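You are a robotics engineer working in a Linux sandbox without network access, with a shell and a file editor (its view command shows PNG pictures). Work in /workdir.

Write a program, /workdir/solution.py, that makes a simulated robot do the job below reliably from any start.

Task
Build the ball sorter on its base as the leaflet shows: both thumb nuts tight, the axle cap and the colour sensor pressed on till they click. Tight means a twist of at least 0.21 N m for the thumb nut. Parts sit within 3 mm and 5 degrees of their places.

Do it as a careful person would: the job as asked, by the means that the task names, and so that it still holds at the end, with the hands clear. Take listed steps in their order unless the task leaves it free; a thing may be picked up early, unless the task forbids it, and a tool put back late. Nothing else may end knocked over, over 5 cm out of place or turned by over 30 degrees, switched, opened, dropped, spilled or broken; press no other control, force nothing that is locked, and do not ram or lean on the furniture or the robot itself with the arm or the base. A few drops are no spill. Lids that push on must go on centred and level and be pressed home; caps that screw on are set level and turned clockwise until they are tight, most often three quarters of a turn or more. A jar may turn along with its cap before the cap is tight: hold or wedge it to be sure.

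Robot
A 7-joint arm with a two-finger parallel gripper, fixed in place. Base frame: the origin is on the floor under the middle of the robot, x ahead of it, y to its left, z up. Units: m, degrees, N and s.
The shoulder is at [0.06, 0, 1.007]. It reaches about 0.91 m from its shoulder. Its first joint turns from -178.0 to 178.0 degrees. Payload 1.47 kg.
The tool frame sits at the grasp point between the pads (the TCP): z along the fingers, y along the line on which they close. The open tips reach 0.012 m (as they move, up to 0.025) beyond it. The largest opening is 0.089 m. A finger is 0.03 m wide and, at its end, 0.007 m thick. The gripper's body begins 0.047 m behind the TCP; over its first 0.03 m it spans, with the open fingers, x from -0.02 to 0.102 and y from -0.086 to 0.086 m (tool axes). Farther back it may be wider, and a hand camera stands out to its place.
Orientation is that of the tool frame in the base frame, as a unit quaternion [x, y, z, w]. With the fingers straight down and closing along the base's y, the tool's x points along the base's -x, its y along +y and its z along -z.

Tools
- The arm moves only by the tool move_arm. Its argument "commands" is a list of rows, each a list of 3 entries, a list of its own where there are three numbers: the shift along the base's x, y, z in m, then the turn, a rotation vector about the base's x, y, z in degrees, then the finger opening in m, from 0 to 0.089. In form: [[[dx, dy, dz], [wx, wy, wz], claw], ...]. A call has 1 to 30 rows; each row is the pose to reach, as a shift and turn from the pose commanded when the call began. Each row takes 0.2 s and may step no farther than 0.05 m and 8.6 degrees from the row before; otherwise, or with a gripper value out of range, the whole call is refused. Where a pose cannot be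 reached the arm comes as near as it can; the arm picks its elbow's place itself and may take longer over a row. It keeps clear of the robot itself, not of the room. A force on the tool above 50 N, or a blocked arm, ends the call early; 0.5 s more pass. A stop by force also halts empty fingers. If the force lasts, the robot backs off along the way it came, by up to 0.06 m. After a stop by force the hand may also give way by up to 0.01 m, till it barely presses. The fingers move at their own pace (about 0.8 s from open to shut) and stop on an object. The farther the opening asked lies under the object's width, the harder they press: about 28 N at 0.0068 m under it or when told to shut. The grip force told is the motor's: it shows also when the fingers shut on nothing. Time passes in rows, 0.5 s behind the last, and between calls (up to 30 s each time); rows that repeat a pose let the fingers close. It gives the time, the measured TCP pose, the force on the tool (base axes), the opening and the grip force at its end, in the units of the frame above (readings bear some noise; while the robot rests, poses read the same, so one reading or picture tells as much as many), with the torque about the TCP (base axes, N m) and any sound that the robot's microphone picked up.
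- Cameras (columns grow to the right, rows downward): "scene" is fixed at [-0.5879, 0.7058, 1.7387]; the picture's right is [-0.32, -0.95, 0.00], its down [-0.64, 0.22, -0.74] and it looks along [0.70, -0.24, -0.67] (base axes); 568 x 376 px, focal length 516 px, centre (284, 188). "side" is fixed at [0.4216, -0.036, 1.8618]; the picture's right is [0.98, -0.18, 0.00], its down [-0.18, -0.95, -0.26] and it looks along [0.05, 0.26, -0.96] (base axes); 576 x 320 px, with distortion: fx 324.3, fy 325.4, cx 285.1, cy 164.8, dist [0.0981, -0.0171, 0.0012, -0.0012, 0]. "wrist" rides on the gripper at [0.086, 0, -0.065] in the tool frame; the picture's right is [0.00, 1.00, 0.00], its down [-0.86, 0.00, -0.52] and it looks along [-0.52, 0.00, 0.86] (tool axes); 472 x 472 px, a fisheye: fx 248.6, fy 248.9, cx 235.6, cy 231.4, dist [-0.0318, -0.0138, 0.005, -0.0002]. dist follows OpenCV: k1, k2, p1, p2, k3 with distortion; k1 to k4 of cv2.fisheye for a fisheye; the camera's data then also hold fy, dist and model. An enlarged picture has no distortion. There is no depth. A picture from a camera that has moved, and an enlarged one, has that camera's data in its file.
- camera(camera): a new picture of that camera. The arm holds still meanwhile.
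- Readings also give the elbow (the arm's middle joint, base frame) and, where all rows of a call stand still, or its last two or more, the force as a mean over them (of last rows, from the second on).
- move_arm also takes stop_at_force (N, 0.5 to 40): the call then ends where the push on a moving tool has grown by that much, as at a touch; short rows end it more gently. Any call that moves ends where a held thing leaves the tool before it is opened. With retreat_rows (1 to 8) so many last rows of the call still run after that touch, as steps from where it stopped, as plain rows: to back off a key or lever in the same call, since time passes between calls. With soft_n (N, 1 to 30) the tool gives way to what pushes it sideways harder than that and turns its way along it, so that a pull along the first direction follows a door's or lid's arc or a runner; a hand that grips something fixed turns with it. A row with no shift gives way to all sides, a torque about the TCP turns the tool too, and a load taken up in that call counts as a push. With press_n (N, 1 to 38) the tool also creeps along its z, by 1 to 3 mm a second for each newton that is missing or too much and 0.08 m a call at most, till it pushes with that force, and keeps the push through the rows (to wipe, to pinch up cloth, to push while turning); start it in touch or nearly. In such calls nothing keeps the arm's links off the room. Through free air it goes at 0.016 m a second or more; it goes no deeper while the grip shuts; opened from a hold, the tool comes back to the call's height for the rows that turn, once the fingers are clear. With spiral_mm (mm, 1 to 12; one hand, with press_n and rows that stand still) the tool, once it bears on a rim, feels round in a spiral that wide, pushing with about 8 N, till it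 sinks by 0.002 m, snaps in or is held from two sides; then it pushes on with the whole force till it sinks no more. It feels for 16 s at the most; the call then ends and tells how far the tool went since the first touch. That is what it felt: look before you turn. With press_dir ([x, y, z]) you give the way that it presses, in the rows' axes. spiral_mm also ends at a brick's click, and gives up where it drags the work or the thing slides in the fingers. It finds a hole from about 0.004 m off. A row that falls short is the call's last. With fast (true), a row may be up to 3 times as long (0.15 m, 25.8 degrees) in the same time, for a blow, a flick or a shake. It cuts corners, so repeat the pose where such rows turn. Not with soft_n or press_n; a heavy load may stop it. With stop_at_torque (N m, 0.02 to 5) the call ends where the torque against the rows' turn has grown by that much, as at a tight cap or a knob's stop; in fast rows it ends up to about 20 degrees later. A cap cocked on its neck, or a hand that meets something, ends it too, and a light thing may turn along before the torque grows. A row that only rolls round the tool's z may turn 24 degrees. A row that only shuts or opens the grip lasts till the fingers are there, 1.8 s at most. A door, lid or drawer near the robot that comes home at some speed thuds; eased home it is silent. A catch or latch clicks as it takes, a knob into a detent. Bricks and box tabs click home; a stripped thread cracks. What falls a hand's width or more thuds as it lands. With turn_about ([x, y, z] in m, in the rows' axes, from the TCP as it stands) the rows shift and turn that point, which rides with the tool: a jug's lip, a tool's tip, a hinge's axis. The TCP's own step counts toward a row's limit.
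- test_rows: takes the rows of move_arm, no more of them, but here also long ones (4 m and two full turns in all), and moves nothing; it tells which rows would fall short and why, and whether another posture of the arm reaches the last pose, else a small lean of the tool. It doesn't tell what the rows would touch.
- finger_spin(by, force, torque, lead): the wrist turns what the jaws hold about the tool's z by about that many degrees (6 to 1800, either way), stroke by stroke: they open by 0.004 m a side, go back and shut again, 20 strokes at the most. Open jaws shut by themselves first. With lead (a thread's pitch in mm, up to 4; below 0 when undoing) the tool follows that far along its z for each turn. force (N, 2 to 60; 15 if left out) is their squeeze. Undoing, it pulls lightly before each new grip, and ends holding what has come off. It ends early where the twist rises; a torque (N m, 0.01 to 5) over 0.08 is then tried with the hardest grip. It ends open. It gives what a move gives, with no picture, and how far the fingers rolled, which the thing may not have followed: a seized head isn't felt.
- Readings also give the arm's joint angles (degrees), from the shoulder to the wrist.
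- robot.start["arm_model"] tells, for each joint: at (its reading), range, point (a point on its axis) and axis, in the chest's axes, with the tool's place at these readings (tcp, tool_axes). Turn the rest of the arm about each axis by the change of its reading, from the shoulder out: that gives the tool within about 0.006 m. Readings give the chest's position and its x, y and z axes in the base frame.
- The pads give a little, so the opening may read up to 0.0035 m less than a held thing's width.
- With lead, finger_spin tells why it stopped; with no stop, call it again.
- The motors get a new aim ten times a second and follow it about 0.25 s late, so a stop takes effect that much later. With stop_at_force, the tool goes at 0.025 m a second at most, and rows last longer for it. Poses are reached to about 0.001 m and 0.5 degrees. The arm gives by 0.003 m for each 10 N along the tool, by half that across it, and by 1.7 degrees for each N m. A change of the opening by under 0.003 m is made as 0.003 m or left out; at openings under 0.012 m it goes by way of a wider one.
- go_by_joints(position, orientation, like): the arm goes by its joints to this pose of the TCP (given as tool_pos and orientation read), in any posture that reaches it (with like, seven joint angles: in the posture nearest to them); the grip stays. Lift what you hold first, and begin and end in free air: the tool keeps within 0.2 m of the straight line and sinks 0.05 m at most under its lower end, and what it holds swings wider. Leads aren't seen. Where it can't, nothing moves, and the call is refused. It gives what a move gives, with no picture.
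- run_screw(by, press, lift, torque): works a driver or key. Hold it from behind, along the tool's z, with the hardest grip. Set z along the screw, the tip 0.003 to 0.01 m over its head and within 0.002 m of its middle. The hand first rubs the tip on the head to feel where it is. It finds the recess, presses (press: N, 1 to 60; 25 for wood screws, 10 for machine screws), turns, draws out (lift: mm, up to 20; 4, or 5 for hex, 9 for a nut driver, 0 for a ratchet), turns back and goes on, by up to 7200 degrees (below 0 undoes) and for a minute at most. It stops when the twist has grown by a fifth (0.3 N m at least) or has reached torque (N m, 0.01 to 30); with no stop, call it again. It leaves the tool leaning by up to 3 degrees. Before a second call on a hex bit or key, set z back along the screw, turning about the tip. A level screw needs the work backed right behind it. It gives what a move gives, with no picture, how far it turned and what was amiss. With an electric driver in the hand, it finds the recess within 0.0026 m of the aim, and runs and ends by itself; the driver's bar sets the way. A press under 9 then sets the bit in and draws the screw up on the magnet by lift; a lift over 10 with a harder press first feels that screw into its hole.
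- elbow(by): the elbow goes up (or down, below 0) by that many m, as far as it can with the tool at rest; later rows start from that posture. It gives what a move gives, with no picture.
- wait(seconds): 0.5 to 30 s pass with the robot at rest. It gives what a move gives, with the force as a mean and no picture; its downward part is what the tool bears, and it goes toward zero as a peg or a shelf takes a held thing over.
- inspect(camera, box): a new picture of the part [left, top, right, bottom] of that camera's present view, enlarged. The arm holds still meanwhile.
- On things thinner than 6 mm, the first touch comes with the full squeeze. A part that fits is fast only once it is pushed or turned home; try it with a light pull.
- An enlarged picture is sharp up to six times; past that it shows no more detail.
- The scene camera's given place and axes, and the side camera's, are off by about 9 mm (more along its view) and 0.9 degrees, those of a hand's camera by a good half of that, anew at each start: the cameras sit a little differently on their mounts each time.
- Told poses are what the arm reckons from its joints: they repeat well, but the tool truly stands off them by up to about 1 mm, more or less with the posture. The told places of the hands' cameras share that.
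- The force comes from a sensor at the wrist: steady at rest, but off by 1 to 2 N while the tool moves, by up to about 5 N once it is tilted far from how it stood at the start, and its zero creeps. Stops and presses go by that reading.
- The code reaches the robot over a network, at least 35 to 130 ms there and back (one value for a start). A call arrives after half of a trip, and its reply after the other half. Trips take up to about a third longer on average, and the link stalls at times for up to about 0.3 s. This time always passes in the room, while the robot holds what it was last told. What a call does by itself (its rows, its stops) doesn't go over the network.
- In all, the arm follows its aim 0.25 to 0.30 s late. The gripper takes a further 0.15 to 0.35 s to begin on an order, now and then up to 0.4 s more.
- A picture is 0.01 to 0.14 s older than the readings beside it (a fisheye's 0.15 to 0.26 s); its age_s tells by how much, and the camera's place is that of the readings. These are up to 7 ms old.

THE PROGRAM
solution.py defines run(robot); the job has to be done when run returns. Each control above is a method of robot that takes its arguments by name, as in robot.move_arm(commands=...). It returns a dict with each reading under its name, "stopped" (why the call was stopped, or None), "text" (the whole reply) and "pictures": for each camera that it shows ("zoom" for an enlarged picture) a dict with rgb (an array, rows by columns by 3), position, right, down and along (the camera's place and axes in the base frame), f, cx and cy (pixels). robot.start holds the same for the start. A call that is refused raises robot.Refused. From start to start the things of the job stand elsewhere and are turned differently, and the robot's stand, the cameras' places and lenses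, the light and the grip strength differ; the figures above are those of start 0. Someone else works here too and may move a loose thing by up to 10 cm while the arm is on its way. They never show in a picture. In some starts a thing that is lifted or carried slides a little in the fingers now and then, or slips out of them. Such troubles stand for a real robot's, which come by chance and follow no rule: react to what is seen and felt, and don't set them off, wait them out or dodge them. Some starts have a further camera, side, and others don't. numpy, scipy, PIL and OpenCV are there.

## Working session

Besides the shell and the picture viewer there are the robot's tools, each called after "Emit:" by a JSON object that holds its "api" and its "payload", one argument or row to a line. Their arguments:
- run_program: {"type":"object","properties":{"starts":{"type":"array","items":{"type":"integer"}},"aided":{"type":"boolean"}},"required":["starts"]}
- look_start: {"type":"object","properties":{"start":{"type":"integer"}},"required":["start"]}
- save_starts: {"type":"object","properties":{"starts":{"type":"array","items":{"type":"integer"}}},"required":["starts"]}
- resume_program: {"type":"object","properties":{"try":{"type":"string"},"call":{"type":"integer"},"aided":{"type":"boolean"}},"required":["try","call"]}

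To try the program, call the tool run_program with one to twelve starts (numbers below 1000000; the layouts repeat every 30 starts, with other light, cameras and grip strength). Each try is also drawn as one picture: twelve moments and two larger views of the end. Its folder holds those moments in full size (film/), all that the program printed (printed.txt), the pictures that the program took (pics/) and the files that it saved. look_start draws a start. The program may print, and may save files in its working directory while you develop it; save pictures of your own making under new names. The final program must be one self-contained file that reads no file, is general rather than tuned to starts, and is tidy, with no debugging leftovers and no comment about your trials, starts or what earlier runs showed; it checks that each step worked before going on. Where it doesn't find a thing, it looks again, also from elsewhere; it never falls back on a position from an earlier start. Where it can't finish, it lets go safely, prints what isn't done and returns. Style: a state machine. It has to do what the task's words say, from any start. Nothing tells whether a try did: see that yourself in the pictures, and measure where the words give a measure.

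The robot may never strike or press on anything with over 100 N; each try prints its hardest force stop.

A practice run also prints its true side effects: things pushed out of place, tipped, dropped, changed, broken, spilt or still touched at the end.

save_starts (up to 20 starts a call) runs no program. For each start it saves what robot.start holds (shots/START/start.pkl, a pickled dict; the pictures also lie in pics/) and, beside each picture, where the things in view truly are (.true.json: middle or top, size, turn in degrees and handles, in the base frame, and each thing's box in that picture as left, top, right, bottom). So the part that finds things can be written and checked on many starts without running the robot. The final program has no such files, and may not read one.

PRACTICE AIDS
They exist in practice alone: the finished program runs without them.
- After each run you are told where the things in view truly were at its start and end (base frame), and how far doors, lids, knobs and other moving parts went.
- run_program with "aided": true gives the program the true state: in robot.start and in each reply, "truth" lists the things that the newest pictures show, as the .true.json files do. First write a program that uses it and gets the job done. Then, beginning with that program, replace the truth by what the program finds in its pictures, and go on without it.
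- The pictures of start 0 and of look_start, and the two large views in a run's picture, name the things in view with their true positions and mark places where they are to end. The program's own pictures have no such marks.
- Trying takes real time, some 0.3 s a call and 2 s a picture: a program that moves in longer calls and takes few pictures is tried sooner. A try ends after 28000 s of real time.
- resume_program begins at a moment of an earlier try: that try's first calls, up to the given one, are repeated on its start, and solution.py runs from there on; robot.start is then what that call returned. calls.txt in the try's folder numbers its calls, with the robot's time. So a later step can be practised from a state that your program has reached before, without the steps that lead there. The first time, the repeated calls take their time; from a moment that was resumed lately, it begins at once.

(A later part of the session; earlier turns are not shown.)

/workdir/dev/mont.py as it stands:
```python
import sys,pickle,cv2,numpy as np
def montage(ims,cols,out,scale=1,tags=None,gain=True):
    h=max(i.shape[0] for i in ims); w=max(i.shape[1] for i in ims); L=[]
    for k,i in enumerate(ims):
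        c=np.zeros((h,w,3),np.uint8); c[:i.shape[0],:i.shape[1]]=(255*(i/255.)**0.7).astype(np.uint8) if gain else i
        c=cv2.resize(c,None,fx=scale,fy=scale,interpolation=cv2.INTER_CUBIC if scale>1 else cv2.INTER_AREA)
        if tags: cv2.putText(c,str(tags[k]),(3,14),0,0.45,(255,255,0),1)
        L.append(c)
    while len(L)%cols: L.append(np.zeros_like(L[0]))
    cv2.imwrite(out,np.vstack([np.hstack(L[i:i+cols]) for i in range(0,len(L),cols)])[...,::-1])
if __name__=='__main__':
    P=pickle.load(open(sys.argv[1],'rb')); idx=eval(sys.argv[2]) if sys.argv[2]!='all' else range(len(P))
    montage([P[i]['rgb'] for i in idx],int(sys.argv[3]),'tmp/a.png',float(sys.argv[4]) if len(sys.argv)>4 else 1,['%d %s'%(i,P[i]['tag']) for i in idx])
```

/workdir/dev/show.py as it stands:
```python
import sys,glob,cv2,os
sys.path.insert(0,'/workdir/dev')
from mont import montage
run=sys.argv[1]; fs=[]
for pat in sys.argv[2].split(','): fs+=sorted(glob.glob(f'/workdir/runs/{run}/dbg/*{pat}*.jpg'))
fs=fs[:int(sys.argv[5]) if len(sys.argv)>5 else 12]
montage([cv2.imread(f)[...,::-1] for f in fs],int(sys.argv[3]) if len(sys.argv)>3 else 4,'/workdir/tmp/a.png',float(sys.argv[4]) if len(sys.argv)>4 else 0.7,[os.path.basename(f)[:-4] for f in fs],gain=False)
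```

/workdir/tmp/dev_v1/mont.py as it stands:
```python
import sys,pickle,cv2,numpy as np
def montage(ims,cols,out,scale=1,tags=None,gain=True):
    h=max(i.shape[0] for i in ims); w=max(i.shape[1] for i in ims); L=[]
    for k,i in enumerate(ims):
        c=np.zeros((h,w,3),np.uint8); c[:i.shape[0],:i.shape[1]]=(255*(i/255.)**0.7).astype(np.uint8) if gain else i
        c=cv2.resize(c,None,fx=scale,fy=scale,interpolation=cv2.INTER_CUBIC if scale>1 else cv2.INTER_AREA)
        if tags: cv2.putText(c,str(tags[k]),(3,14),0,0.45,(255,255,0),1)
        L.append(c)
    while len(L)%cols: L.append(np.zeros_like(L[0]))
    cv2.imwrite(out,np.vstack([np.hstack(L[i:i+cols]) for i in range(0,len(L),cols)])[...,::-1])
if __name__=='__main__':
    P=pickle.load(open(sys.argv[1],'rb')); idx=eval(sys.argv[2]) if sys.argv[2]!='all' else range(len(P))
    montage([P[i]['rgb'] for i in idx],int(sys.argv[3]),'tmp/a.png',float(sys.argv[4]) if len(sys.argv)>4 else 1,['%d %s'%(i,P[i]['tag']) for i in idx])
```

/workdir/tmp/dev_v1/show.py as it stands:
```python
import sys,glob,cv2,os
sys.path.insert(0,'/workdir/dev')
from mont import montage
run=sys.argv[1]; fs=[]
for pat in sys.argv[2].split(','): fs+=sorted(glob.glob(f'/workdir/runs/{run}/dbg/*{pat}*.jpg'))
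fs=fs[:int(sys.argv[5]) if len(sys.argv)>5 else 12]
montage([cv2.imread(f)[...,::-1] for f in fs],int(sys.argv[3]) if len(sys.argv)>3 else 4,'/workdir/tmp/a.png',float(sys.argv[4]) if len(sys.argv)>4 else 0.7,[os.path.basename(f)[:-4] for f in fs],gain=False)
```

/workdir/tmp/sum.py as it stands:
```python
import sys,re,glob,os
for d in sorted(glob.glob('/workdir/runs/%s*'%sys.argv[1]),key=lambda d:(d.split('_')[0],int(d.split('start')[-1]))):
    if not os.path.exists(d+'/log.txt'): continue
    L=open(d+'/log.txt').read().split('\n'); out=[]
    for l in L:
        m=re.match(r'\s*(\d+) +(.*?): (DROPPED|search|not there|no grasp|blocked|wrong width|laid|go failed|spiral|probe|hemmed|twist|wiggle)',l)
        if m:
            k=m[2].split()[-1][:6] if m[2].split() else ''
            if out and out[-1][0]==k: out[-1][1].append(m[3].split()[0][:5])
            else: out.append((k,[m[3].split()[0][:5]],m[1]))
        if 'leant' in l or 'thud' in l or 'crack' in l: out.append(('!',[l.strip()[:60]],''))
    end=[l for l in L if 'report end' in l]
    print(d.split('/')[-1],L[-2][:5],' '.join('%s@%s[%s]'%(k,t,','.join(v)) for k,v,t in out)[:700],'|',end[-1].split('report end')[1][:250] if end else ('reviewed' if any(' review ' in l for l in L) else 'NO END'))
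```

Emit:
{"api": "run_program", "payload": {
  "starts": [25,14,6,16,20,4,5,8,12,21],
  "aided": true
}}

```text
start 25: the program ran to its end; ended at 1386 s after 559 calls; force stops 0; side effects: none; picture: runs/032_start25/film.png
truly, at the start (base frame, m): motor middle [0.287, 0.36, 0.763], turned 44.0 degrees; small gear middle [0.207, 0.399, 0.75], turned -100.0 degrees; large gear middle [0.244, 0.736, 0.761], turned 38.0 degrees; chute middle [0.318, 0.258, 0.769], turned 168.0 degrees; catch cup middle [0.751, -0.074, 0.754], turned 119.0 degrees; chute middle [0.313, 0.55, 0.769], turned 150.0 degrees; catch cup middle [0.582, 0.096, 0.754], turned -2.0 degrees; chute middle [0.363, 0.488, 0.769], turned -169.0 degrees; catch cup middle [0.703, 0.088, 0.754], turned 137.0 degrees; pillar middle [0.169, 0.58, 0.771], turned -165.0 degrees; pillar middle [0.111, 0.467, 0.771], turned -147.0 degrees; deck plate middle [0.846, 0.213, 0.764], turned 29.0 degrees; pocket disc middle [0.447, 0.599, 0.754], turned 160.0 degrees; feed tube middle [0.682, 0.266, 0.763], turned 101.0 degrees; hopper middle [0.261, 0.466, 0.761], turned -162.0 degrees; sensor bracket middle [0.543, 0.487, 0.76], turned 171.0 degrees
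truly, at the end (base frame, m): motor middle [0.548, 0.38, 0.775], turned 46.0 degrees; small gear middle [0.548, 0.38, 0.791], turned -131.0 degrees; large gear middle [0.517, 0.35, 0.802], turned -6.0 degrees; chute middle [0.451, 0.355, 0.781], turned 176.0 degrees; catch cup middle [0.393, 0.36, 0.766], turned 129.0 degrees; chute middle [0.471, 0.302, 0.781], turned -134.0 degrees; catch cup middle [0.431, 0.26, 0.766], turned 14.0 degrees; chute middle [0.524, 0.283, 0.781], turned -84.0 degrees; catch cup middle [0.53, 0.226, 0.766], turned -157.0 degrees; pillar middle [0.588, 0.281, 0.783], turned 150.0 degrees; pillar middle [0.448, 0.419, 0.783], turned 169.0 degrees; deck plate middle [0.524, 0.357, 0.825], turned -45.0 degrees; pocket disc middle [0.518, 0.349, 0.837], turned 125.0 degrees; feed tube middle [0.527, 0.407, 0.845], turned -100.0 degrees; hopper middle [0.524, 0.391, 0.877], turned 175.0 degrees; sensor bracket middle [0.588, 0.363, 0.842], turned -169.0 degrees

start 14: the program ran to its end; ended at 2205 s after 863 calls; force stops 0; side effects: none; picture: runs/032_start14/film.png
truly, at the start (base frame, m): motor middle [0.323, 0.2, 0.763], turned 24.0 degrees; small gear middle [0.607, 0.38, 0.75], turned 118.0 degrees; large gear middle [0.488, 0.24, 0.761], turned 113.0 degrees; chute middle [0.391, 0.353, 0.769], turned -94.0 degrees; catch cup middle [0.441, -0.494, 0.754], turned 155.0 degrees; chute middle [0.599, 0.193, 0.769], turned -167.0 degrees; catch cup middle [0.448, -0.413, 0.754], turned 72.0 degrees; chute middle [0.301, 0.033, 0.769], turned 79.0 degrees; catch cup middle [0.352, -0.34, 0.754], turned -40.0 degrees; pillar middle [0.3, 0.369, 0.771], turned 170.0 degrees; pillar middle [0.425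, 0.501, 0.771], turned 115.0 degrees; deck plate middle [0.657, -0.363, 0.762], turned 18.0 degrees; pocket disc middle [0.76, 0.333, 0.754], turned -153.0 degrees; feed tube middle [0.47, -0.2, 0.763], turned -42.0 degrees; hopper middle [0.477, 0.333, 0.761], turned 174.0 degrees; sensor bracket middle [0.626, 0.041, 0.76], turned -113.0 degrees
truly, at the end (base frame, m): motor middle [0.558, -0.02, 0.775], turned -180.0 degrees; small gear middle [0.558, -0.02, 0.791], turned 78.0 degrees; large gear middle [0.515, -0.02, 0.802], turned 79.0 degrees; chute middle [0.472, 0.032, 0.781], turned 130.0 degrees; catch cup middle [0.435, 0.075, 0.766], turned 164.0 degrees; chute middle [0.448, -0.02, 0.781], turned -180.0 degrees; catch cup middle [0.389, -0.02, 0.766], turned 117.0 degrees; chute middle [0.472, -0.072, 0.781], turned -129.0 degrees; catch cup middle [0.435, -0.116, 0.766], turned 40.0 degrees; pillar middle [0.515, 0.078, 0.783], turned 124.0 degrees; pillar middle [0.515, -0.118, 0.783], turned 39.0 degrees; deck plate middle [0.526, -0.019, 0.825], turned -90.0 degrees; pocket disc middle [0.515, -0.02, 0.837], turned 170.0 degrees; feed tube middle [0.563, 0.014, 0.845], turned -145.0 degrees; hopper middle [0.549, 0.004, 0.877], turned 135.0 degrees; sensor bracket middle [0.576, -0.061, 0.842], turned 145.0 degrees

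start 6: the program ran to its end; ended at 1392 s after 559 calls; force stops 0; side effects: none; picture: runs/032_start6/film.png
truly, at the start (base frame, m): motor middle [0.147, 0.611, 0.763], turned 80.0 degrees; small gear middle [0.051, 0.488, 0.75], turned 12.0 degrees; large gear middle [-0.009, 0.525, 0.761], turned 127.0 degrees; chute middle [0.204, 0.311, 0.769], turned 107.0 degrees; catch cup middle [0.564, -0.04, 0.754], turned -113.0 degrees; chute middle [0.091, 0.548, 0.769], turned 2.0 degrees; catch cup middle [0.336, 0.171, 0.754], turned 150.0 degrees; chute middle [0.157, 0.368, 0.769], turned 29.0 degrees; catch cup middle [0.416, 0.118, 0.754], turned -118.0 degrees; pillar middle [-0.014, 0.617, 0.771], turned 101.0 degrees; pillar middle [0.138, 0.445, 0.771], turned 23.0 degrees; deck plate middle [0.551, 0.215, 0.765], turned 46.0 degrees; pocket disc middle [0.314, 0.633, 0.754], turned 16.0 degrees; feed tube middle [0.582, 0.031, 0.763], turned -40.0 degrees; hopper middle [0.163, 0.723, 0.761], turned -147.0 degrees; sensor bracket middle [0.549, 0.502, 0.76], turned -167.0 degrees
truly, at the end (base frame, m): motor middle [0.444, 0.416, 0.775], turned 45.0 degrees; small gear middle [0.445, 0.416, 0.791], turned -27.0 degrees; large gear middle [0.414, 0.386, 0.802], turned 67.0 degrees; chute middle [0.347, 0.391, 0.781], turned 175.0 degrees; catch cup middle [0.289, 0.396, 0.766], turned -101.0 degrees; chute middle [0.366, 0.338, 0.781], turned -135.0 degrees; catch cup middle [0.325, 0.297, 0.766], turned 164.0 degrees; chute middle [0.42, 0.318, 0.781], turned -85.0 degrees; catch cup middle [0.425, 0.261, 0.766], turned -53.0 degrees; pillar middle [0.483, 0.316, 0.783], turned 41.0 degrees; pillar middle [0.345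, 0.455, 0.783], turned 9.0 degrees; deck plate middle [0.422, 0.393, 0.825], turned -45.0 degrees; pocket disc middle [0.414, 0.386, 0.837], turned 35.0 degrees; feed tube middle [0.425, 0.443, 0.845], turned -100.0 degrees; hopper middle [0.422, 0.426, 0.877], turned -173.0 degrees; sensor bracket middle [0.487, 0.398, 0.842], turned -170.0 degrees

start 16: the program ran to its end; ended at 1376 s after 542 calls; force stops 0; side effects: none; picture: runs/032_start16/film.png
truly, at the start (base frame, m): motor middle [0.252, 0.449, 0.763], turned 115.0 degrees; small gear middle [0.359, 0.229, 0.75], turned -102.0 degrees; large gear middle [0.248, 0.546, 0.761], turned -24.0 degrees; chute middle [0.282, 0.39, 0.769], turned -115.0 degrees; catch cup middle [0.626, -0.009, 0.754], turned -3.0 degrees; chute middle [0.085, 0.616, 0.769], turned -172.0 degrees; catch cup middle [0.727, 0.027, 0.754], turned 39.0 degrees; chute middle [0.284, 0.287, 0.769], turned -150.0 degrees; catch cup middle [0.828, -0.003, 0.754], turned -152.0 degrees; pillar middle [0.186, 0.64, 0.771], turned -123.0 degrees; pillar middle [0.184, 0.466, 0.771], turned 106.0 degrees; deck plate middle [0.748, 0.194, 0.765], turned -54.0 degrees; pocket disc middle [0.408, 0.572, 0.754], turned -52.0 degrees; feed tube middle [0.565, 0.057, 0.763], turned -100.0 degrees; hopper middle [0.294, 0.638, 0.761], turned 102.0 degrees; sensor bracket middle [0.626, 0.456, 0.76], turned -11.0 degrees
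truly, at the end (base frame, m): motor middle [0.55, 0.38, 0.775], turned 45.0 degrees; small gear middle [0.551, 0.38, 0.791], turned -102.0 degrees; large gear middle [0.52, 0.35, 0.802], turned -72.0 degrees; chute middle [0.453, 0.356, 0.781], turned 175.0 degrees; catch cup middle [0.396, 0.361, 0.766], turned 7.0 degrees; chute middle [0.473, 0.302, 0.781], turned -135.0 degrees; catch cup middle [0.432, 0.261, 0.766], turned 70.0 degrees; chute middle [0.526, 0.282, 0.781], turned -85.0 degrees; catch cup middle [0.531, 0.225, 0.766], turned -57.0 degrees; pillar middle [0.59, 0.281, 0.783], turned -168.0 degrees; pillar middle [0.451, 0.419, 0.783], turned 76.0 degrees; deck plate middle [0.528, 0.357, 0.825], turned -45.0 degrees; pocket disc middle [0.52, 0.35, 0.837], turned -55.0 degrees; feed tube middle [0.531, 0.407, 0.845], turned -100.0 degrees; hopper middle [0.528, 0.391, 0.877], turned 61.0 degrees; sensor bracket middle [0.592, 0.362, 0.842], turned -170.0 degrees

start 20: the program ran to its end; ended at 1918 s after 774 calls; force stops 0; side effects: none; picture: runs/032_start20/film.png
truly, at the start (base frame, m): motor middle [0.106, 0.643, 0.763], turned -105.0 degrees; small gear middle [0.11, 0.499, 0.75], turned -23.0 degrees; large gear middle [0.202, 0.442, 0.761], turned -56.0 degrees; chute middle [0.283, 0.396, 0.769], turned -29.0 degrees; catch cup middle [0.734, -0.1, 0.754], turned 135.0 degrees; chute middle [0.295, 0.492, 0.769], turned 25.0 degrees; catch cup middle [0.653, -0.068, 0.754], turned -64.0 degrees; chute middle [0.146, 0.576, 0.769], turned 6.0 degrees; catch cup middle [0.601, 0.085, 0.754], turned 178.0 degrees; pillar middle [0.054, 0.594, 0.771], turned 28.0 degrees; pillar middle [0.26, 0.63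, 0.771], turned 94.0 degrees; deck plate middle [0.752, 0.187, 0.765], turned -52.0 degrees; pocket disc middle [0.39, 0.667, 0.754], turned 134.0 degrees; feed tube middle [0.55, -0.012, 0.763], turned 58.0 degrees; hopper middle [0.258, 0.739, 0.761], turned -34.0 degrees; sensor bracket middle [0.578, 0.382, 0.76], turned 39.0 degrees
truly, at the end (base frame, m): motor middle [0.514, 0.344, 0.775], turned -135.0 degrees; small gear middle [0.514, 0.344, 0.791], turned -71.0 degrees; large gear middle [0.483, 0.314, 0.802], turned -88.0 degrees; chute middle [0.416, 0.32, 0.781], turned 175.0 degrees; catch cup middle [0.359, 0.324, 0.766], turned 160.0 degrees; chute middle [0.436, 0.266, 0.781], turned -135.0 degrees; catch cup middle [0.395, 0.225, 0.766], turned -34.0 degrees; chute middle [0.49, 0.247, 0.781], turned -85.0 degrees; catch cup middle [0.495, 0.19, 0.766], turned -116.0 degrees; pillar middle [0.414, 0.383, 0.783], turned 60.0 degrees; pillar middle [0.553, 0.244, 0.783], turned -113.0 degrees; deck plate middle [0.49, 0.32, 0.825], turned -45.0 degrees; pocket disc middle [0.483, 0.314, 0.837], turned 126.0 degrees; feed tube middle [0.493, 0.37, 0.845], turned -100.0 degrees; hopper middle [0.49, 0.354, 0.877], turned -73.0 degrees; sensor bracket middle [0.555, 0.326, 0.842], turned -170.0 degrees

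start 4: the program ran to its end; ended at 1370 s after 561 calls; force stops 0; side effects: none; picture: runs/032_start4/film.png
truly, at the start (base frame, m): motor middle [0.217, 0.441, 0.763], turned -121.0 degrees; small gear middle [0.105, 0.619, 0.75], turned -101.0 degrees; large gear middle [0.161, 0.511, 0.761], turned -112.0 degrees; chute middle [0.578, 0.506, 0.769], turned 119.0 degrees; catch cup middle [0.758, 0.018, 0.754], turned 29.0 degrees; chute middle [0.318, 0.499, 0.769], turned 56.0 degrees; catch cup middle [0.304, 0.261, 0.754], turned -5.0 degrees; chute middle [0.372, 0.456, 0.769], turned 21.0 degrees; catch cup middle [0.621, -0.03, 0.754], turned 98.0 degrees; pillar middle [0.295, 0.409, 0.771], turned 178.0 degrees; pillar middle [0.182, 0.609, 0.771], turned 157.0 degrees; deck plate middle [0.796, 0.197, 0.765], turned 150.0 degrees; pocket disc middle [0.412, 0.592, 0.754], turned -43.0 degrees; feed tube middle [0.56, 0.045, 0.763], turned 30.0 degrees; hopper middle [0.261, 0.669, 0.761], turned 115.0 degrees; sensor bracket middle [0.502, 0.532, 0.76], turned -132.0 degrees
truly, at the end (base frame, m): motor middle [0.55, 0.381, 0.775], turned -135.0 degrees; small gear middle [0.55, 0.381, 0.791], turned -148.0 degrees; large gear middle [0.52, 0.351, 0.802], turned -153.0 degrees; chute middle [0.452, 0.357, 0.781], turned 175.0 degrees; catch cup middle [0.395, 0.362, 0.766], turned 39.0 degrees; chute middle [0.472, 0.303, 0.781], turned -135.0 degrees; catch cup middle [0.432, 0.262, 0.766], turned -19.0 degrees; chute middle [0.526, 0.283, 0.781], turned -85.0 degrees; catch cup middle [0.531, 0.226, 0.766], turned 179.0 degrees; pillar middle [0.45, 0.42, 0.783], turned 162.0 degrees; pillar middle [0.589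, 0.282, 0.783], turned 111.0 degrees; deck plate middle [0.527, 0.358, 0.825], turned -45.0 degrees; pocket disc middle [0.52, 0.351, 0.837], turned -55.0 degrees; feed tube middle [0.531, 0.408, 0.845], turned -100.0 degrees; hopper middle [0.528, 0.392, 0.877], turned 76.0 degrees; sensor bracket middle [0.592, 0.363, 0.842], turned -170.0 degrees

start 5: the program ran to its end; ended at 1373 s after 550 calls; force stops 0; side effects: none; picture: runs/032_start5/film.png
truly, at the start (base frame, m): motor middle [0.145, 0.537, 0.763], turned -69.0 degrees; small gear middle [0.123, 0.653, 0.75], turned -141.0 degrees; large gear middle [0.05, 0.497, 0.761], turned -106.0 degrees; chute middle [0.056, 0.614, 0.769], turned 180.0 degrees; catch cup middle [0.538, 0.08, 0.754], turned -7.0 degrees; chute middle [0.145, 0.435, 0.769], turned 41.0 degrees; catch cup middle [0.271, 0.218, 0.754], turned -14.0 degrees; chute middle [0.306, 0.45, 0.769], turned -151.0 degrees; catch cup middle [0.633, 0.028, 0.754], turned 37.0 degrees; pillar middle [0.223, 0.297, 0.771], turned 94.0 degrees; pillar middle [0.193, 0.635, 0.771], turned 130.0 degrees; deck plate middle [0.778, 0.183, 0.765], turned -42.0 degrees; pocket disc middle [0.315, 0.61, 0.754], turned -29.0 degrees; feed tube middle [0.533, 0.197, 0.763], turned 45.0 degrees; hopper middle [0.176, 0.354, 0.761], turned 21.0 degrees; sensor bracket middle [0.228, 0.418, 0.76], turned -160.0 degrees
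truly, at the end (base frame, m): motor middle [0.479, 0.381, 0.775], turned -135.0 degrees; small gear middle [0.479, 0.381, 0.791], turned -178.0 degrees; large gear middle [0.449, 0.351, 0.802], turned -154.0 degrees; chute middle [0.382, 0.356, 0.781], turned 175.0 degrees; catch cup middle [0.325, 0.361, 0.766], turned -11.0 degrees; chute middle [0.402, 0.303, 0.781], turned -135.0 degrees; catch cup middle [0.361, 0.262, 0.766], turned -14.0 degrees; chute middle [0.455, 0.283, 0.781], turned -85.0 degrees; catch cup middle [0.46, 0.226, 0.766], turned 119.0 degrees; pillar middle [0.38, 0.42, 0.783], turned 95.0 degrees; pillar middle [0.518, 0.281, 0.783], turned 85.0 degrees; deck plate middle [0.456, 0.358, 0.825], turned -45.0 degrees; pocket disc middle [0.449, 0.35, 0.837], turned -55.0 degrees; feed tube middle [0.459, 0.408, 0.845], turned -100.0 degrees; hopper middle [0.456, 0.391, 0.877], turned -3.0 degrees; sensor bracket middle [0.52, 0.364, 0.842], turned -170.0 degrees

start 8: the program ran to its end; ended at 1367 s after 519 calls; force stops 0; side effects: none; picture: runs/032_start8/film.png
truly, at the start (base frame, m): motor middle [0.59, 0.297, 0.763], turned 5.0 degrees; small gear middle [0.747, 0.278, 0.75], turned 141.0 degrees; large gear middle [0.335, 0.162, 0.761], turned 79.0 degrees; chute middle [0.283, 0.32, 0.769], turned -101.0 degrees; catch cup middle [0.423, -0.468, 0.754], turned -104.0 degrees; chute middle [0.458, 0.337, 0.769], turned -137.0 degrees; catch cup middle [0.448, -0.287, 0.754], turned -115.0 degrees; chute middle [0.35, 0.265, 0.769], turned 87.0 degrees; catch cup middle [0.357, -0.29, 0.754], turned 170.0 degrees; pillar middle [0.703, 0.375, 0.771], turned -15.0 degrees; pillar middle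 [0.51, 0.403, 0.771], turned 81.0 degrees; deck plate middle [0.608, -0.289, 0.765], turned 180.0 degrees; pocket disc middle [0.513, 0.207, 0.754], turned -177.0 degrees; feed tube middle [0.604, -0.438, 0.763], turned 169.0 degrees; hopper middle [0.332, 0.405, 0.761], turned 14.0 degrees; sensor bracket middle [0.671, -0.06, 0.76], turned 178.0 degrees
truly, at the end (base frame, m): motor middle [0.558, -0.019, 0.775], turned 0.0 degrees; small gear middle [0.558, -0.019, 0.791], turned 3.0 degrees; large gear middle [0.516, -0.02, 0.802], turned 55.0 degrees; chute middle [0.472, 0.032, 0.781], turned 130.0 degrees; catch cup middle [0.435, 0.076, 0.766], turned -95.0 degrees; chute middle [0.448, -0.02, 0.781], turned -180.0 degrees; catch cup middle [0.391, -0.02, 0.766], turned -84.0 degrees; chute middle [0.472, -0.072, 0.781], turned -130.0 degrees; catch cup middle [0.436, -0.116, 0.766], turned -110.0 degrees; pillar middle [0.515, -0.118, 0.783], turned -60.0 degrees; pillar middle [0.515, 0.078, 0.783], turned 52.0 degrees; deck plate middle [0.525, -0.02, 0.825], turned -90.0 degrees; pocket disc middle [0.515, -0.02, 0.837], turned 170.0 degrees; feed tube middle [0.563, 0.014, 0.845], turned -145.0 degrees; hopper middle [0.549, 0.004, 0.877], turned -40.0 degrees; sensor bracket middle [0.576, -0.061, 0.842], turned 145.0 degrees

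start 12: the program ran to its end; ended at 1387 s after 540 calls; force stops 0; side effects: none; picture: runs/032_start12/film.png
truly, at the start (base frame, m): motor middle [0.268, 0.362, 0.763], turned -46.0 degrees; small gear middle [0.203, 0.324, 0.75], turned 70.0 degrees; large gear middle [0.226, 0.49, 0.761], turned -45.0 degrees; chute middle [0.349, 0.406, 0.769], turned 153.0 degrees; catch cup middle [0.665, -0.002, 0.754], turned 132.0 degrees; chute middle [0.231, 0.613, 0.769], turned -168.0 degrees; catch cup middle [0.391, 0.117, 0.754], turned 60.0 degrees; chute middle [0.268, 0.275, 0.769], turned -129.0 degrees; catch cup middle [0.55, 0.024, 0.754], turned 14.0 degrees; pillar middle [0.117, 0.598, 0.771], turned 29.0 degrees; pillar middle [0.189, 0.421, 0.771], turned 61.0 degrees; deck plate middle [0.749, 0.097, 0.765], turned -49.0 degrees; pocket disc middle [0.42, 0.496, 0.754], turned -45.0 degrees; feed tube middle [0.465, 0.045, 0.763], turned 90.0 degrees; hopper middle [0.452, 0.643, 0.761], turned -84.0 degrees; sensor bracket middle [0.511, 0.463, 0.76], turned -104.0 degrees
truly, at the end (base frame, m): motor middle [0.55, 0.31, 0.775], turned -45.0 degrees; small gear middle [0.551, 0.31, 0.791], turned 49.0 degrees; large gear middle [0.52, 0.28, 0.802], turned -88.0 degrees; chute middle [0.453, 0.285, 0.781], turned 175.0 degrees; catch cup middle [0.396, 0.291, 0.766], turned 142.0 degrees; chute middle [0.472, 0.232, 0.781], turned -135.0 degrees; catch cup middle [0.432, 0.191, 0.766], turned 75.0 degrees; chute middle [0.525, 0.213, 0.781], turned -85.0 degrees; catch cup middle [0.53, 0.155, 0.766], turned 95.0 degrees; pillar middle [0.588, 0.21, 0.783], turned -46.0 degrees; pillar middle [0.451, 0.349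, 0.783], turned 31.0 degrees; deck plate middle [0.527, 0.286, 0.825], turned -45.0 degrees; pocket disc middle [0.52, 0.279, 0.837], turned -55.0 degrees; feed tube middle [0.53, 0.336, 0.845], turned -100.0 degrees; hopper middle [0.528, 0.319, 0.877], turned -101.0 degrees; sensor bracket middle [0.592, 0.292, 0.842], turned -170.0 degrees

start 21: the program ran to its end; ended at 1434 s after 565 calls; force stops 0; side effects: none; picture: runs/032_start21/film.png
truly, at the start (base frame, m): motor middle [0.212, 0.498, 0.763], turned 95.0 degrees; small gear middle [0.153, 0.68, 0.75], turned -12.0 degrees; large gear middle [0.114, 0.458, 0.761], turned -156.0 degrees; chute middle [0.156, 0.547, 0.769], turned 4.0 degrees; catch cup middle [0.412, 0.173, 0.754], turned 53.0 degrees; chute middle [0.263, 0.708, 0.769], turned 106.0 degrees; catch cup middle [0.561, 0.166, 0.754], turned -128.0 degrees; chute middle [0.285, 0.443, 0.769], turned 13.0 degrees; catch cup middle [0.537, 0.087, 0.754], turned 76.0 degrees; pillar middle [0.209, 0.383, 0.771], turned -70.0 degrees; pillar middle [0.176, 0.731, 0.771], turned -119.0 degrees; deck plate middle [0.755, 0.192, 0.765], turned -32.0 degrees; pocket disc middle [0.359, 0.567, 0.754], turned -163.0 degrees; feed tube middle [0.77, -0.034, 0.763], turned 65.0 degrees; hopper middle [0.045, 0.577, 0.761], turned 135.0 degrees; sensor bracket middle [0.488, 0.611, 0.76], turned -52.0 degrees
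truly, at the end (base frame, m): motor middle [0.515, 0.416, 0.775], turned 45.0 degrees; small gear middle [0.514, 0.416, 0.791], turned -58.0 degrees; large gear middle [0.485, 0.385, 0.802], turned 174.0 degrees; chute middle [0.417, 0.391, 0.781], turned 175.0 degrees; catch cup middle [0.36, 0.396, 0.766], turned 33.0 degrees; chute middle [0.437, 0.338, 0.781], turned -135.0 degrees; catch cup middle [0.397, 0.297, 0.766], turned -92.0 degrees; chute middle [0.49, 0.318, 0.781], turned -85.0 degrees; catch cup middle [0.496, 0.261, 0.766], turned 141.0 degrees; pillar middle [0.415, 0.454, 0.783], turned -100.0 degrees; pillar middle [0.554, 0.315, 0.783], turned -164.0 degrees; deck plate middle [0.492, 0.392, 0.825], turned -45.0 degrees; pocket disc middle [0.485, 0.386, 0.837], turned -145.0 degrees; feed tube middle [0.494, 0.442, 0.845], turned -100.0 degrees; hopper middle [0.491, 0.426, 0.877], turned 95.0 degrees; sensor bracket middle [0.556, 0.398, 0.842], turned -169.0 degrees
```

```bash
cd /workdir; python3 tmp/sum.py 032 | cut -c1-900; grep -h "wiggle\|offset" runs/032*/log.txt | cut -c1-120 | head -40
```

```text
032_start4  1366 motor@159[probe] chute@291[probe,probe,probe,probe,probe,probe,probe] bracke@1168[probe] tube@1261[laid,probe] |  
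032_start5  1370 plate@569[hemme,laid,wiggl] nut@884[not] |  
032_start6  1389 motor@149[DROPP,searc] cup@477[probe,probe,probe,probe,probe,probe] plate@690[wiggl] cap@1201[probe] |  sensor bracket [-1.3, 0.6, -0.0] t0 y0; hopper [1.0, 0.7, 0.0] t0 y17
032_start8  1363  |  sensor bracket [-0.8, -1.1, -0.0] t0 y-0
032_start12  1382 plate@581[DROPP,searc,wiggl] |  small gear [0.3, 1.2, 0.0] t0 y4; blue chute [-1.2, -0.5, 0.0] t0 y0; hopper [1.6, 1.1, 0.0] t0 y-1
032_start14  2201 !@[146    ! heard: thud] motor@146[DROPP,searc,not,not,searc,not,not,go,go,go,not,searc,not,wrong,not,searc,laid,not,probe] chute@931[probe] plate@1207[hemme,DROPP,searc,wiggl,wiggl] sensor@1932[DROPP,searc,laid,probe] tube@2114[probe,probe,probe,probe,probe,probe] |  green cup [-0.0, -1.2, -0.0] t0 y27; deck plate [-0.8, 0.8, -0.5] t0 y-0; sensor bracket [-0.9, -1.0, -0.0] t0 y-0
032_start16  1372 chute@291[probe,probe,probe,probe] cup@427[probe] plate@643[wiggl,wiggl] nut@894[probe] bracke@1177[probe,probe,probe,probe] sensor@1230[probe,probe,probe,probe] |  
032_start20  1914 motor@144[DROPP,searc,probe] pillar@664[laid,not,not,laid,not,laid,laid] plate@1098[spira] disc@1543[DROPP,searc,not] !@[1619    ! heard: thud] disc@1619[DROPP,searc] |  blue chute [-0.9, 0.9, 0.0] t0 y-0; blue cup [0.9, 0.9, -0.0] t0 y-31; pillar [-0.0, 0.2, -0.0] t180 y15; feed tube [1.2, -0.1, -0.0] t0 y-0
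032_start21  1430 cup@427[DROPP,searc] tube@1250[not,searc,probe] |  small gear [-1.3, 0.1, -0.0] t0 y-13
032_start25  1382 plate@537[hemme,laid,spira] nut@672[probe] disc@1122[not] |  green chute [-1.1, 0.6, 0.0] t0 y1; green cup [1.8, 0.3, 0.0] t0 y-31; blue cup [1.1, 0.6, 0.0] t0 y18
  655 deck plate: wiggle (-0.4 -0.4 0.3 | -0.0 0.1 -0.2) [-0.7, 2.2, 1.6] [0.15, 0.12, 0.08]
  655 deck plate: offset (-0.4 0.6 -0.2 | -0.1 -0.1 0.1)
 1346 deck plate: wiggle (-0.2 0.2 -8.5 | 0.1 0.0 -0.1) [-2.1, -0.1, 1.8] [0.26, -0.04, -0.09]
 1353 deck plate: wiggle (-1.0 0.3 -0.2 | 0.0 -0.2 -0.1) [-2.9, 0.6, 2.5] [0.25, -0.02, -0.03]
 1353 deck plate: offset (-1.2 -0.8 1.2 | -0.0 -0.6 -0.3)
  643 deck plate: wiggle (0.1 0.3 -8.0 | -0.0 0.1 -0.0) [-0.2, -0.7, 0.1] [0.17, 0.17, 0.06]
  650 deck plate: wiggle (-0.0 0.2 0.2 | -0.0 0.1 -0.0) [0.1, -0.3, 0.7] [0.1, 0.18, 0.05]
  650 deck plate: offset (-0.2 -0.2 -0.4 | -0.1 0.1 -0.1)
 1087 deck plate: offset (0.3 0.0 5.2 | 0.2 -2.6 -0.4)
 1098 deck plate: offset (0.9 -1.2 0.5 | 0.3 -0.3 0.2)
  673 deck plate: offset (-0.1 -0.1 0.2 | -0.3 -0.1 -0.4)
  615 deck plate: offset (-0.4 -0.1 3.9 | 0.1 -1.9 -0.2)
  633 deck plate: offset (-0.9 -2.1 0.4 | 0.7 -0.2 0.2)
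  642 deck plate: offset (-0.2 -0.3 0.4 | 0.2 -0.1 0.1)
  651 deck plate: wiggle (0.2 -0.6 0.1 | -0.0 0.1 0.1) [3.3, 0.3, 2.1] [0.12, 0.2, 0.01]
  651 deck plate: offset (0.1 0.4 0.2 | -0.1 -0.2 -0.2)
  690 deck plate: wiggle (-0.4 0.4 -0.2 | 0.1 -0.0 0.1) [-0.8, 0.6, 0.2] [-0.2, -0.02, 0.01]
  690 deck plate: offset (-0.4 -0.2 0.1 | 0.1 -0.1 -0.0)
  633 deck plate: offset (0.2 -0.3 -0.2 | 0.0 0.1 0.3)
```

```bash
cd /workdir && grep "pillar" runs/032_start20/log.txt | grep -v "review\|report" | cut -c1-190 | head -40
```

```text
  631 pillar: at [0.054 0.595 0.77 ] tilt 180  [('pillar', 0.45)] TRUE d [0.2, -1.2, 0.7] tilt 0
  631 pillar: grasp pillar move w 24 cost 26.2 lean 24 roll 53
  650 pillar: pre (1.6 0.4 0.0 | 0.0 0.0 0.0) sup 0.50 J [82.3, 48.9, 27.3, 68.5, -37.2, 86.5, -36.9]
  664 pillar: laid pillar tilt 96 lean 60 (1.5 0.3 -1.2 | -0.2 0.3 0.1) stopped in row 10: the force o
  668 pillar: unwind [18.1, 67.4, 64.6, 97.2, -0.2, 61.7, -105.4]
  698 pillar: not there
  727 pillar: not there
  753 pillar: at [0.093 0.545 0.751] tilt 90  [('pillar', 0.43)] TRUE d [0.8, -0.4, 0.7] tilt 90
  753 pillar: grasp pillar move w 24 cost 7.0 lean 30 roll 76
  770 pillar: pre (0.0 0.6 0.8 | 0.1 0.0 -0.0) sup 0.63 J [90.5, 31.2, 8.9, 103.0, -39.9, 60.1, -52.6]
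  782 pillar: laid pillar tilt 0 lean 60 (0.7 -0.1 -0.6 | 0.0 0.0 -0.3) 
  796 pillar: unwind [49.2, 28.0, 57.0, 107.3, -24.8, 66.4, 17.3]
  816 pillar: not there
  840 pillar: at [0.26 0.63 0.77] tilt 180  [('pillar', 0.36)] 
  840 pillar: grasp pillar move w 24 cost 25.5 lean 30 roll -89
  854 pillar: pre (-3.0 -2.9 0.0 | 0.0 0.0 0.0) sup 0.42 J [65.0, 43.7, -4.4, 77.1, 37.3, 64.0, 73.7]
  874 pillar: laid pillar tilt 90 lean 60 (1.9 0.2 -1.1 | 0.2 -0.1 0.1) stopped in row 10: the force o
  892 pillar: unwind [27.3, 29.6, 56.7, 106.4, -36.6, 60.5, -79.2]
  905 pillar: at [0.263 0.521 0.751] tilt 90  [('pillar', 0.36)] 
  905 pillar: grasp pillar move w 24 cost 7.0 lean 30 roll -77
  914 pillar: pre (0.0 -1.4 1.2 | -0.8 0.0 0.0) sup 0.56 J [53.8, 32.8, 4.2, 100.6, 32.6, 57.5, 58.6]
  927 pillar: laid pillar tilt 0 lean 60 (0.7 -0.1 -0.5 | -0.0 -0.0 -0.1) 
  955 pillar: at [0.094 0.548 0.77 ] tilt 0  [('pillar', 0.44)] 
  955 pillar: grasp pillar fit w 24 cost 1.1 lean 0 roll 4
  966 pillar: pre (0.1 0.2 0.0 | 0.0 0.0 0.0) sup 0.54 J [106.2, 24.7, -22.0, 107.2, 11.7, 50.5, -11.3]
  975 pillar: held (-0.4 -0.7 0.0 | -0.2 -0.0 0.1) sup 0.77 0.79 TRUE d [0.4, -0.6, 0.1] tilt 180
  986 pillar: insert entry 85.0 (0.8 0.5 -0.2 | 0.0 0.3 -0.2) F [0.3, 0.5, -0.2] stopped in row 9: th base (0.3 0.4 0.2 | 0.0 0.0 -0.0) 0.67
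  990 pillar: verify (-0.4 -0.4 0.0 | 0.0 0.0 -0.0) sup 0.59 TRUE d [-0.2, 0.4, 0.7] tilt 180
 1012 pillar: at [0.278 0.505 0.77 ] tilt 0  [('pillar', 0.43)] TRUE d [-0.4, 0.1, 0.7] tilt 0
 1012 pillar: grasp pillar fit w 24 cost 1.1 lean 0 roll -7
 1021 pillar: pre (0.4 0.2 0.0 | 0.0 0.0 0.0) sup 0.63 J [90.9, 25.6, -27.3, 107.0, 15.1, 50.9, -3.6]
 1032 pillar: held (-0.6 -0.6 -0.1 | -0.2 -0.2 -0.1) sup 0.79 0.82 TRUE d [0.0, 0.6, 0.7] tilt 0
 1044 pillar: insert entry 85.0 (0.6 0.1 -0.3 | 0.1 0.0 -0.2) F [-0.2, -0.1, 0.3] stopped in row 8: th base (0.4 -0.2 -0.4 | 0.0 0.0 0.1) 0.71
 1047 pillar: verify (0.2 0.0 0.0 | 0.0 0.0 0.0) sup 0.65 TRUE d [0.2, 0.1, 0.7] tilt 0
```

```bash
cd /workdir && grep "motor\|  ! " runs/032_start14/log.txt | grep -v "review\|report" | cut -c1-210 | head -44
```

```text
  128 motor: at [0.323 0.199 0.763] tilt 0  [('motor', 0.51)] TRUE d [0.0, 0.5, 0.4] tilt 0
  128 motor: grasp motor fit w 32 cost 1.6 lean 0 roll -13
  137 motor: pre (0.1 0.3 0.0 | 0.0 0.0 0.2) sup 0.65 J [18.6, -13.4, 19.7, 155.7, 7.1, 37.1, 7.8]
  146    ! heard: thud
  146 motor: DROPPED at [-0.041  0.022  0.11 ] stopped in row 10: the held thing left the tool; the commanded pose is now the measured one
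  154 motor: search [(array([0.43 , 0.091, 0.756]), 90, False, 0.4)]
  184 motor: not there
  198 motor: not there
  265 motor: search [(array([0.442, 0.093, 0.763]), 180, False, 0.47)]
  319 motor: not there
  337 motor: not there
  346    ! out of reach, approached as far as the arm can: row 11 (row 11: the arm is stretched; short by 0.019 m and 0.0 degrees)
  346 motor: go failed None (103.8 1.1 -347.4 | -0.2 18.0 -0.2) [-9.7, 49.0, -21.7, 21.1, 20.2, 64.9, -3.9]
  348    ! out of reach, approached as far as the arm can: row 1 (row 1: the arm is stretched; short by 0.011 m and 0.0 degrees)
  348 motor: go failed None (103.6 1.4 -348.5 | -0.2 18.0 -0.2) [-9.9, 49.4, -21.8, 20.2, 20.4, 65.4, -3.9]
  349    ! out of reach, approached as far as the arm can: row 1 (row 1: the arm is stretched; short by 0.007 m and 6.0 degrees)
  349 motor: go failed None (-354.1 94.0 -220.0 | 4.4 57.3 -117.9) [-9.5, 48.3, -21.4, 22.3, 20.1, 64.7, -4.0]
  349 motor: not there
  413 motor: search [(array([ 0.836, -0.2  ,  0.763]), 180, False, 0.41)]
  456 motor: not there
  482 motor: at [0.44  0.092 0.763] tilt 180  [('motor', 0.3)] TRUE d [-5.3, -4.3, 10.4] tilt 90
  482 motor: grasp motor move w 32 cost 26.0 lean 30 roll 98
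  497 motor: pre (0.5 6.8 0.0 | 0.0 0.0 0.9) sup 0.40 J [24.5, -5.0, 0.8, 150.6, -52.8, 36.3, -64.6]
  502 motor: wrong width 0.0356 (-0.2 -0.3 -0.2 | -0.1 -0.0 -0.1)
  530 motor: not there
  570 motor: search [(array([0.436, 0.082, 0.77 ]), 107, True, 0.77)]
  603 motor: at [0.437 0.083 0.77 ] tilt 107 free [('motor', 0.46)] TRUE d [-1.6, 0.0, -0.4] tilt 109
  603 motor: grasp motor move w 32 cost 13.1 lean 30 roll -124
  610 motor: pre (-0.2 -0.8 0.9 | 0.1 0.0 0.0) sup 0.45 J [50.6, -16.7, -47.7, 158.0, 37.6, 21.2, 101.3]
  626 motor: laid motor tilt 18 lean 60 (1.4 -0.0 -0.8 | -0.1 0.2 0.3) stopped in row 9: the force on
  630 motor: unwind [-28.2, -40.8, 97.6, 154.5, -40.0, 31.0, 130.5]
  658 motor: at [0.363 0.219 0.763] tilt 0  [('motor', 0.5)] TRUE d [0.3, 0.8, 0.4] tilt 0
  658 motor: grasp motor fit w 32 cost 1.6 lean 0 roll 30
  688 motor: pre (4.5 1.4 0.0 | 0.0 0.0 0.2) sup 0.02 J [28.0, -4.5, 7.9, 147.2, 1.2, 37.4, -31.1]
  710 motor: not there
  742 motor: at [0.329 0.296 0.763] tilt 0  [('motor', 0.49)] TRUE d [0.7, 0.9, 0.4] tilt 0
  742 motor: grasp motor fit w 32 cost 1.6 lean 0 roll 18
  771 motor: pre (0.1 0.0 0.0 | 0.0 0.0 0.0) sup 0.66 J [19.6, 0.3, 28.1, 141.8, -0.4, 38.1, -17.9]
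  783 motor: held (0.3 0.8 1.3 | -0.1 1.0 0.1) sup 0.66 0.75 TRUE d [0.6, -0.6, 1.9] tilt 1
  787 motor: insert entry 8.0 (0.1 0.0 -7.3 | -0.1 0.0 0.0) F [-1.6, -0.3, 0.1] stopped in row 10: t base (-0.2 0.4 -0.1 | 0.0 0.0 -0.0) 0.73
  792 motor: probe -1 0 (-0.9 -0.1 1.2 | 0.1 0.4 0.1)
  795 motor: verify (0.2 0.1 0.0 | 0.0 0.0 -0.0) sup 0.67 TRUE d [-0.5, -0.0, 0.7] tilt 0
 1836    ! heard: snap
 2075    ! heard: snap
```

```bash
cd /workdir && python3 dev/show.py 032_start14 motor_locate,motor_search 6 0.55 36; ls runs/032_start14/dbg/*motor*jpg | wc -l
```

```text
75
```

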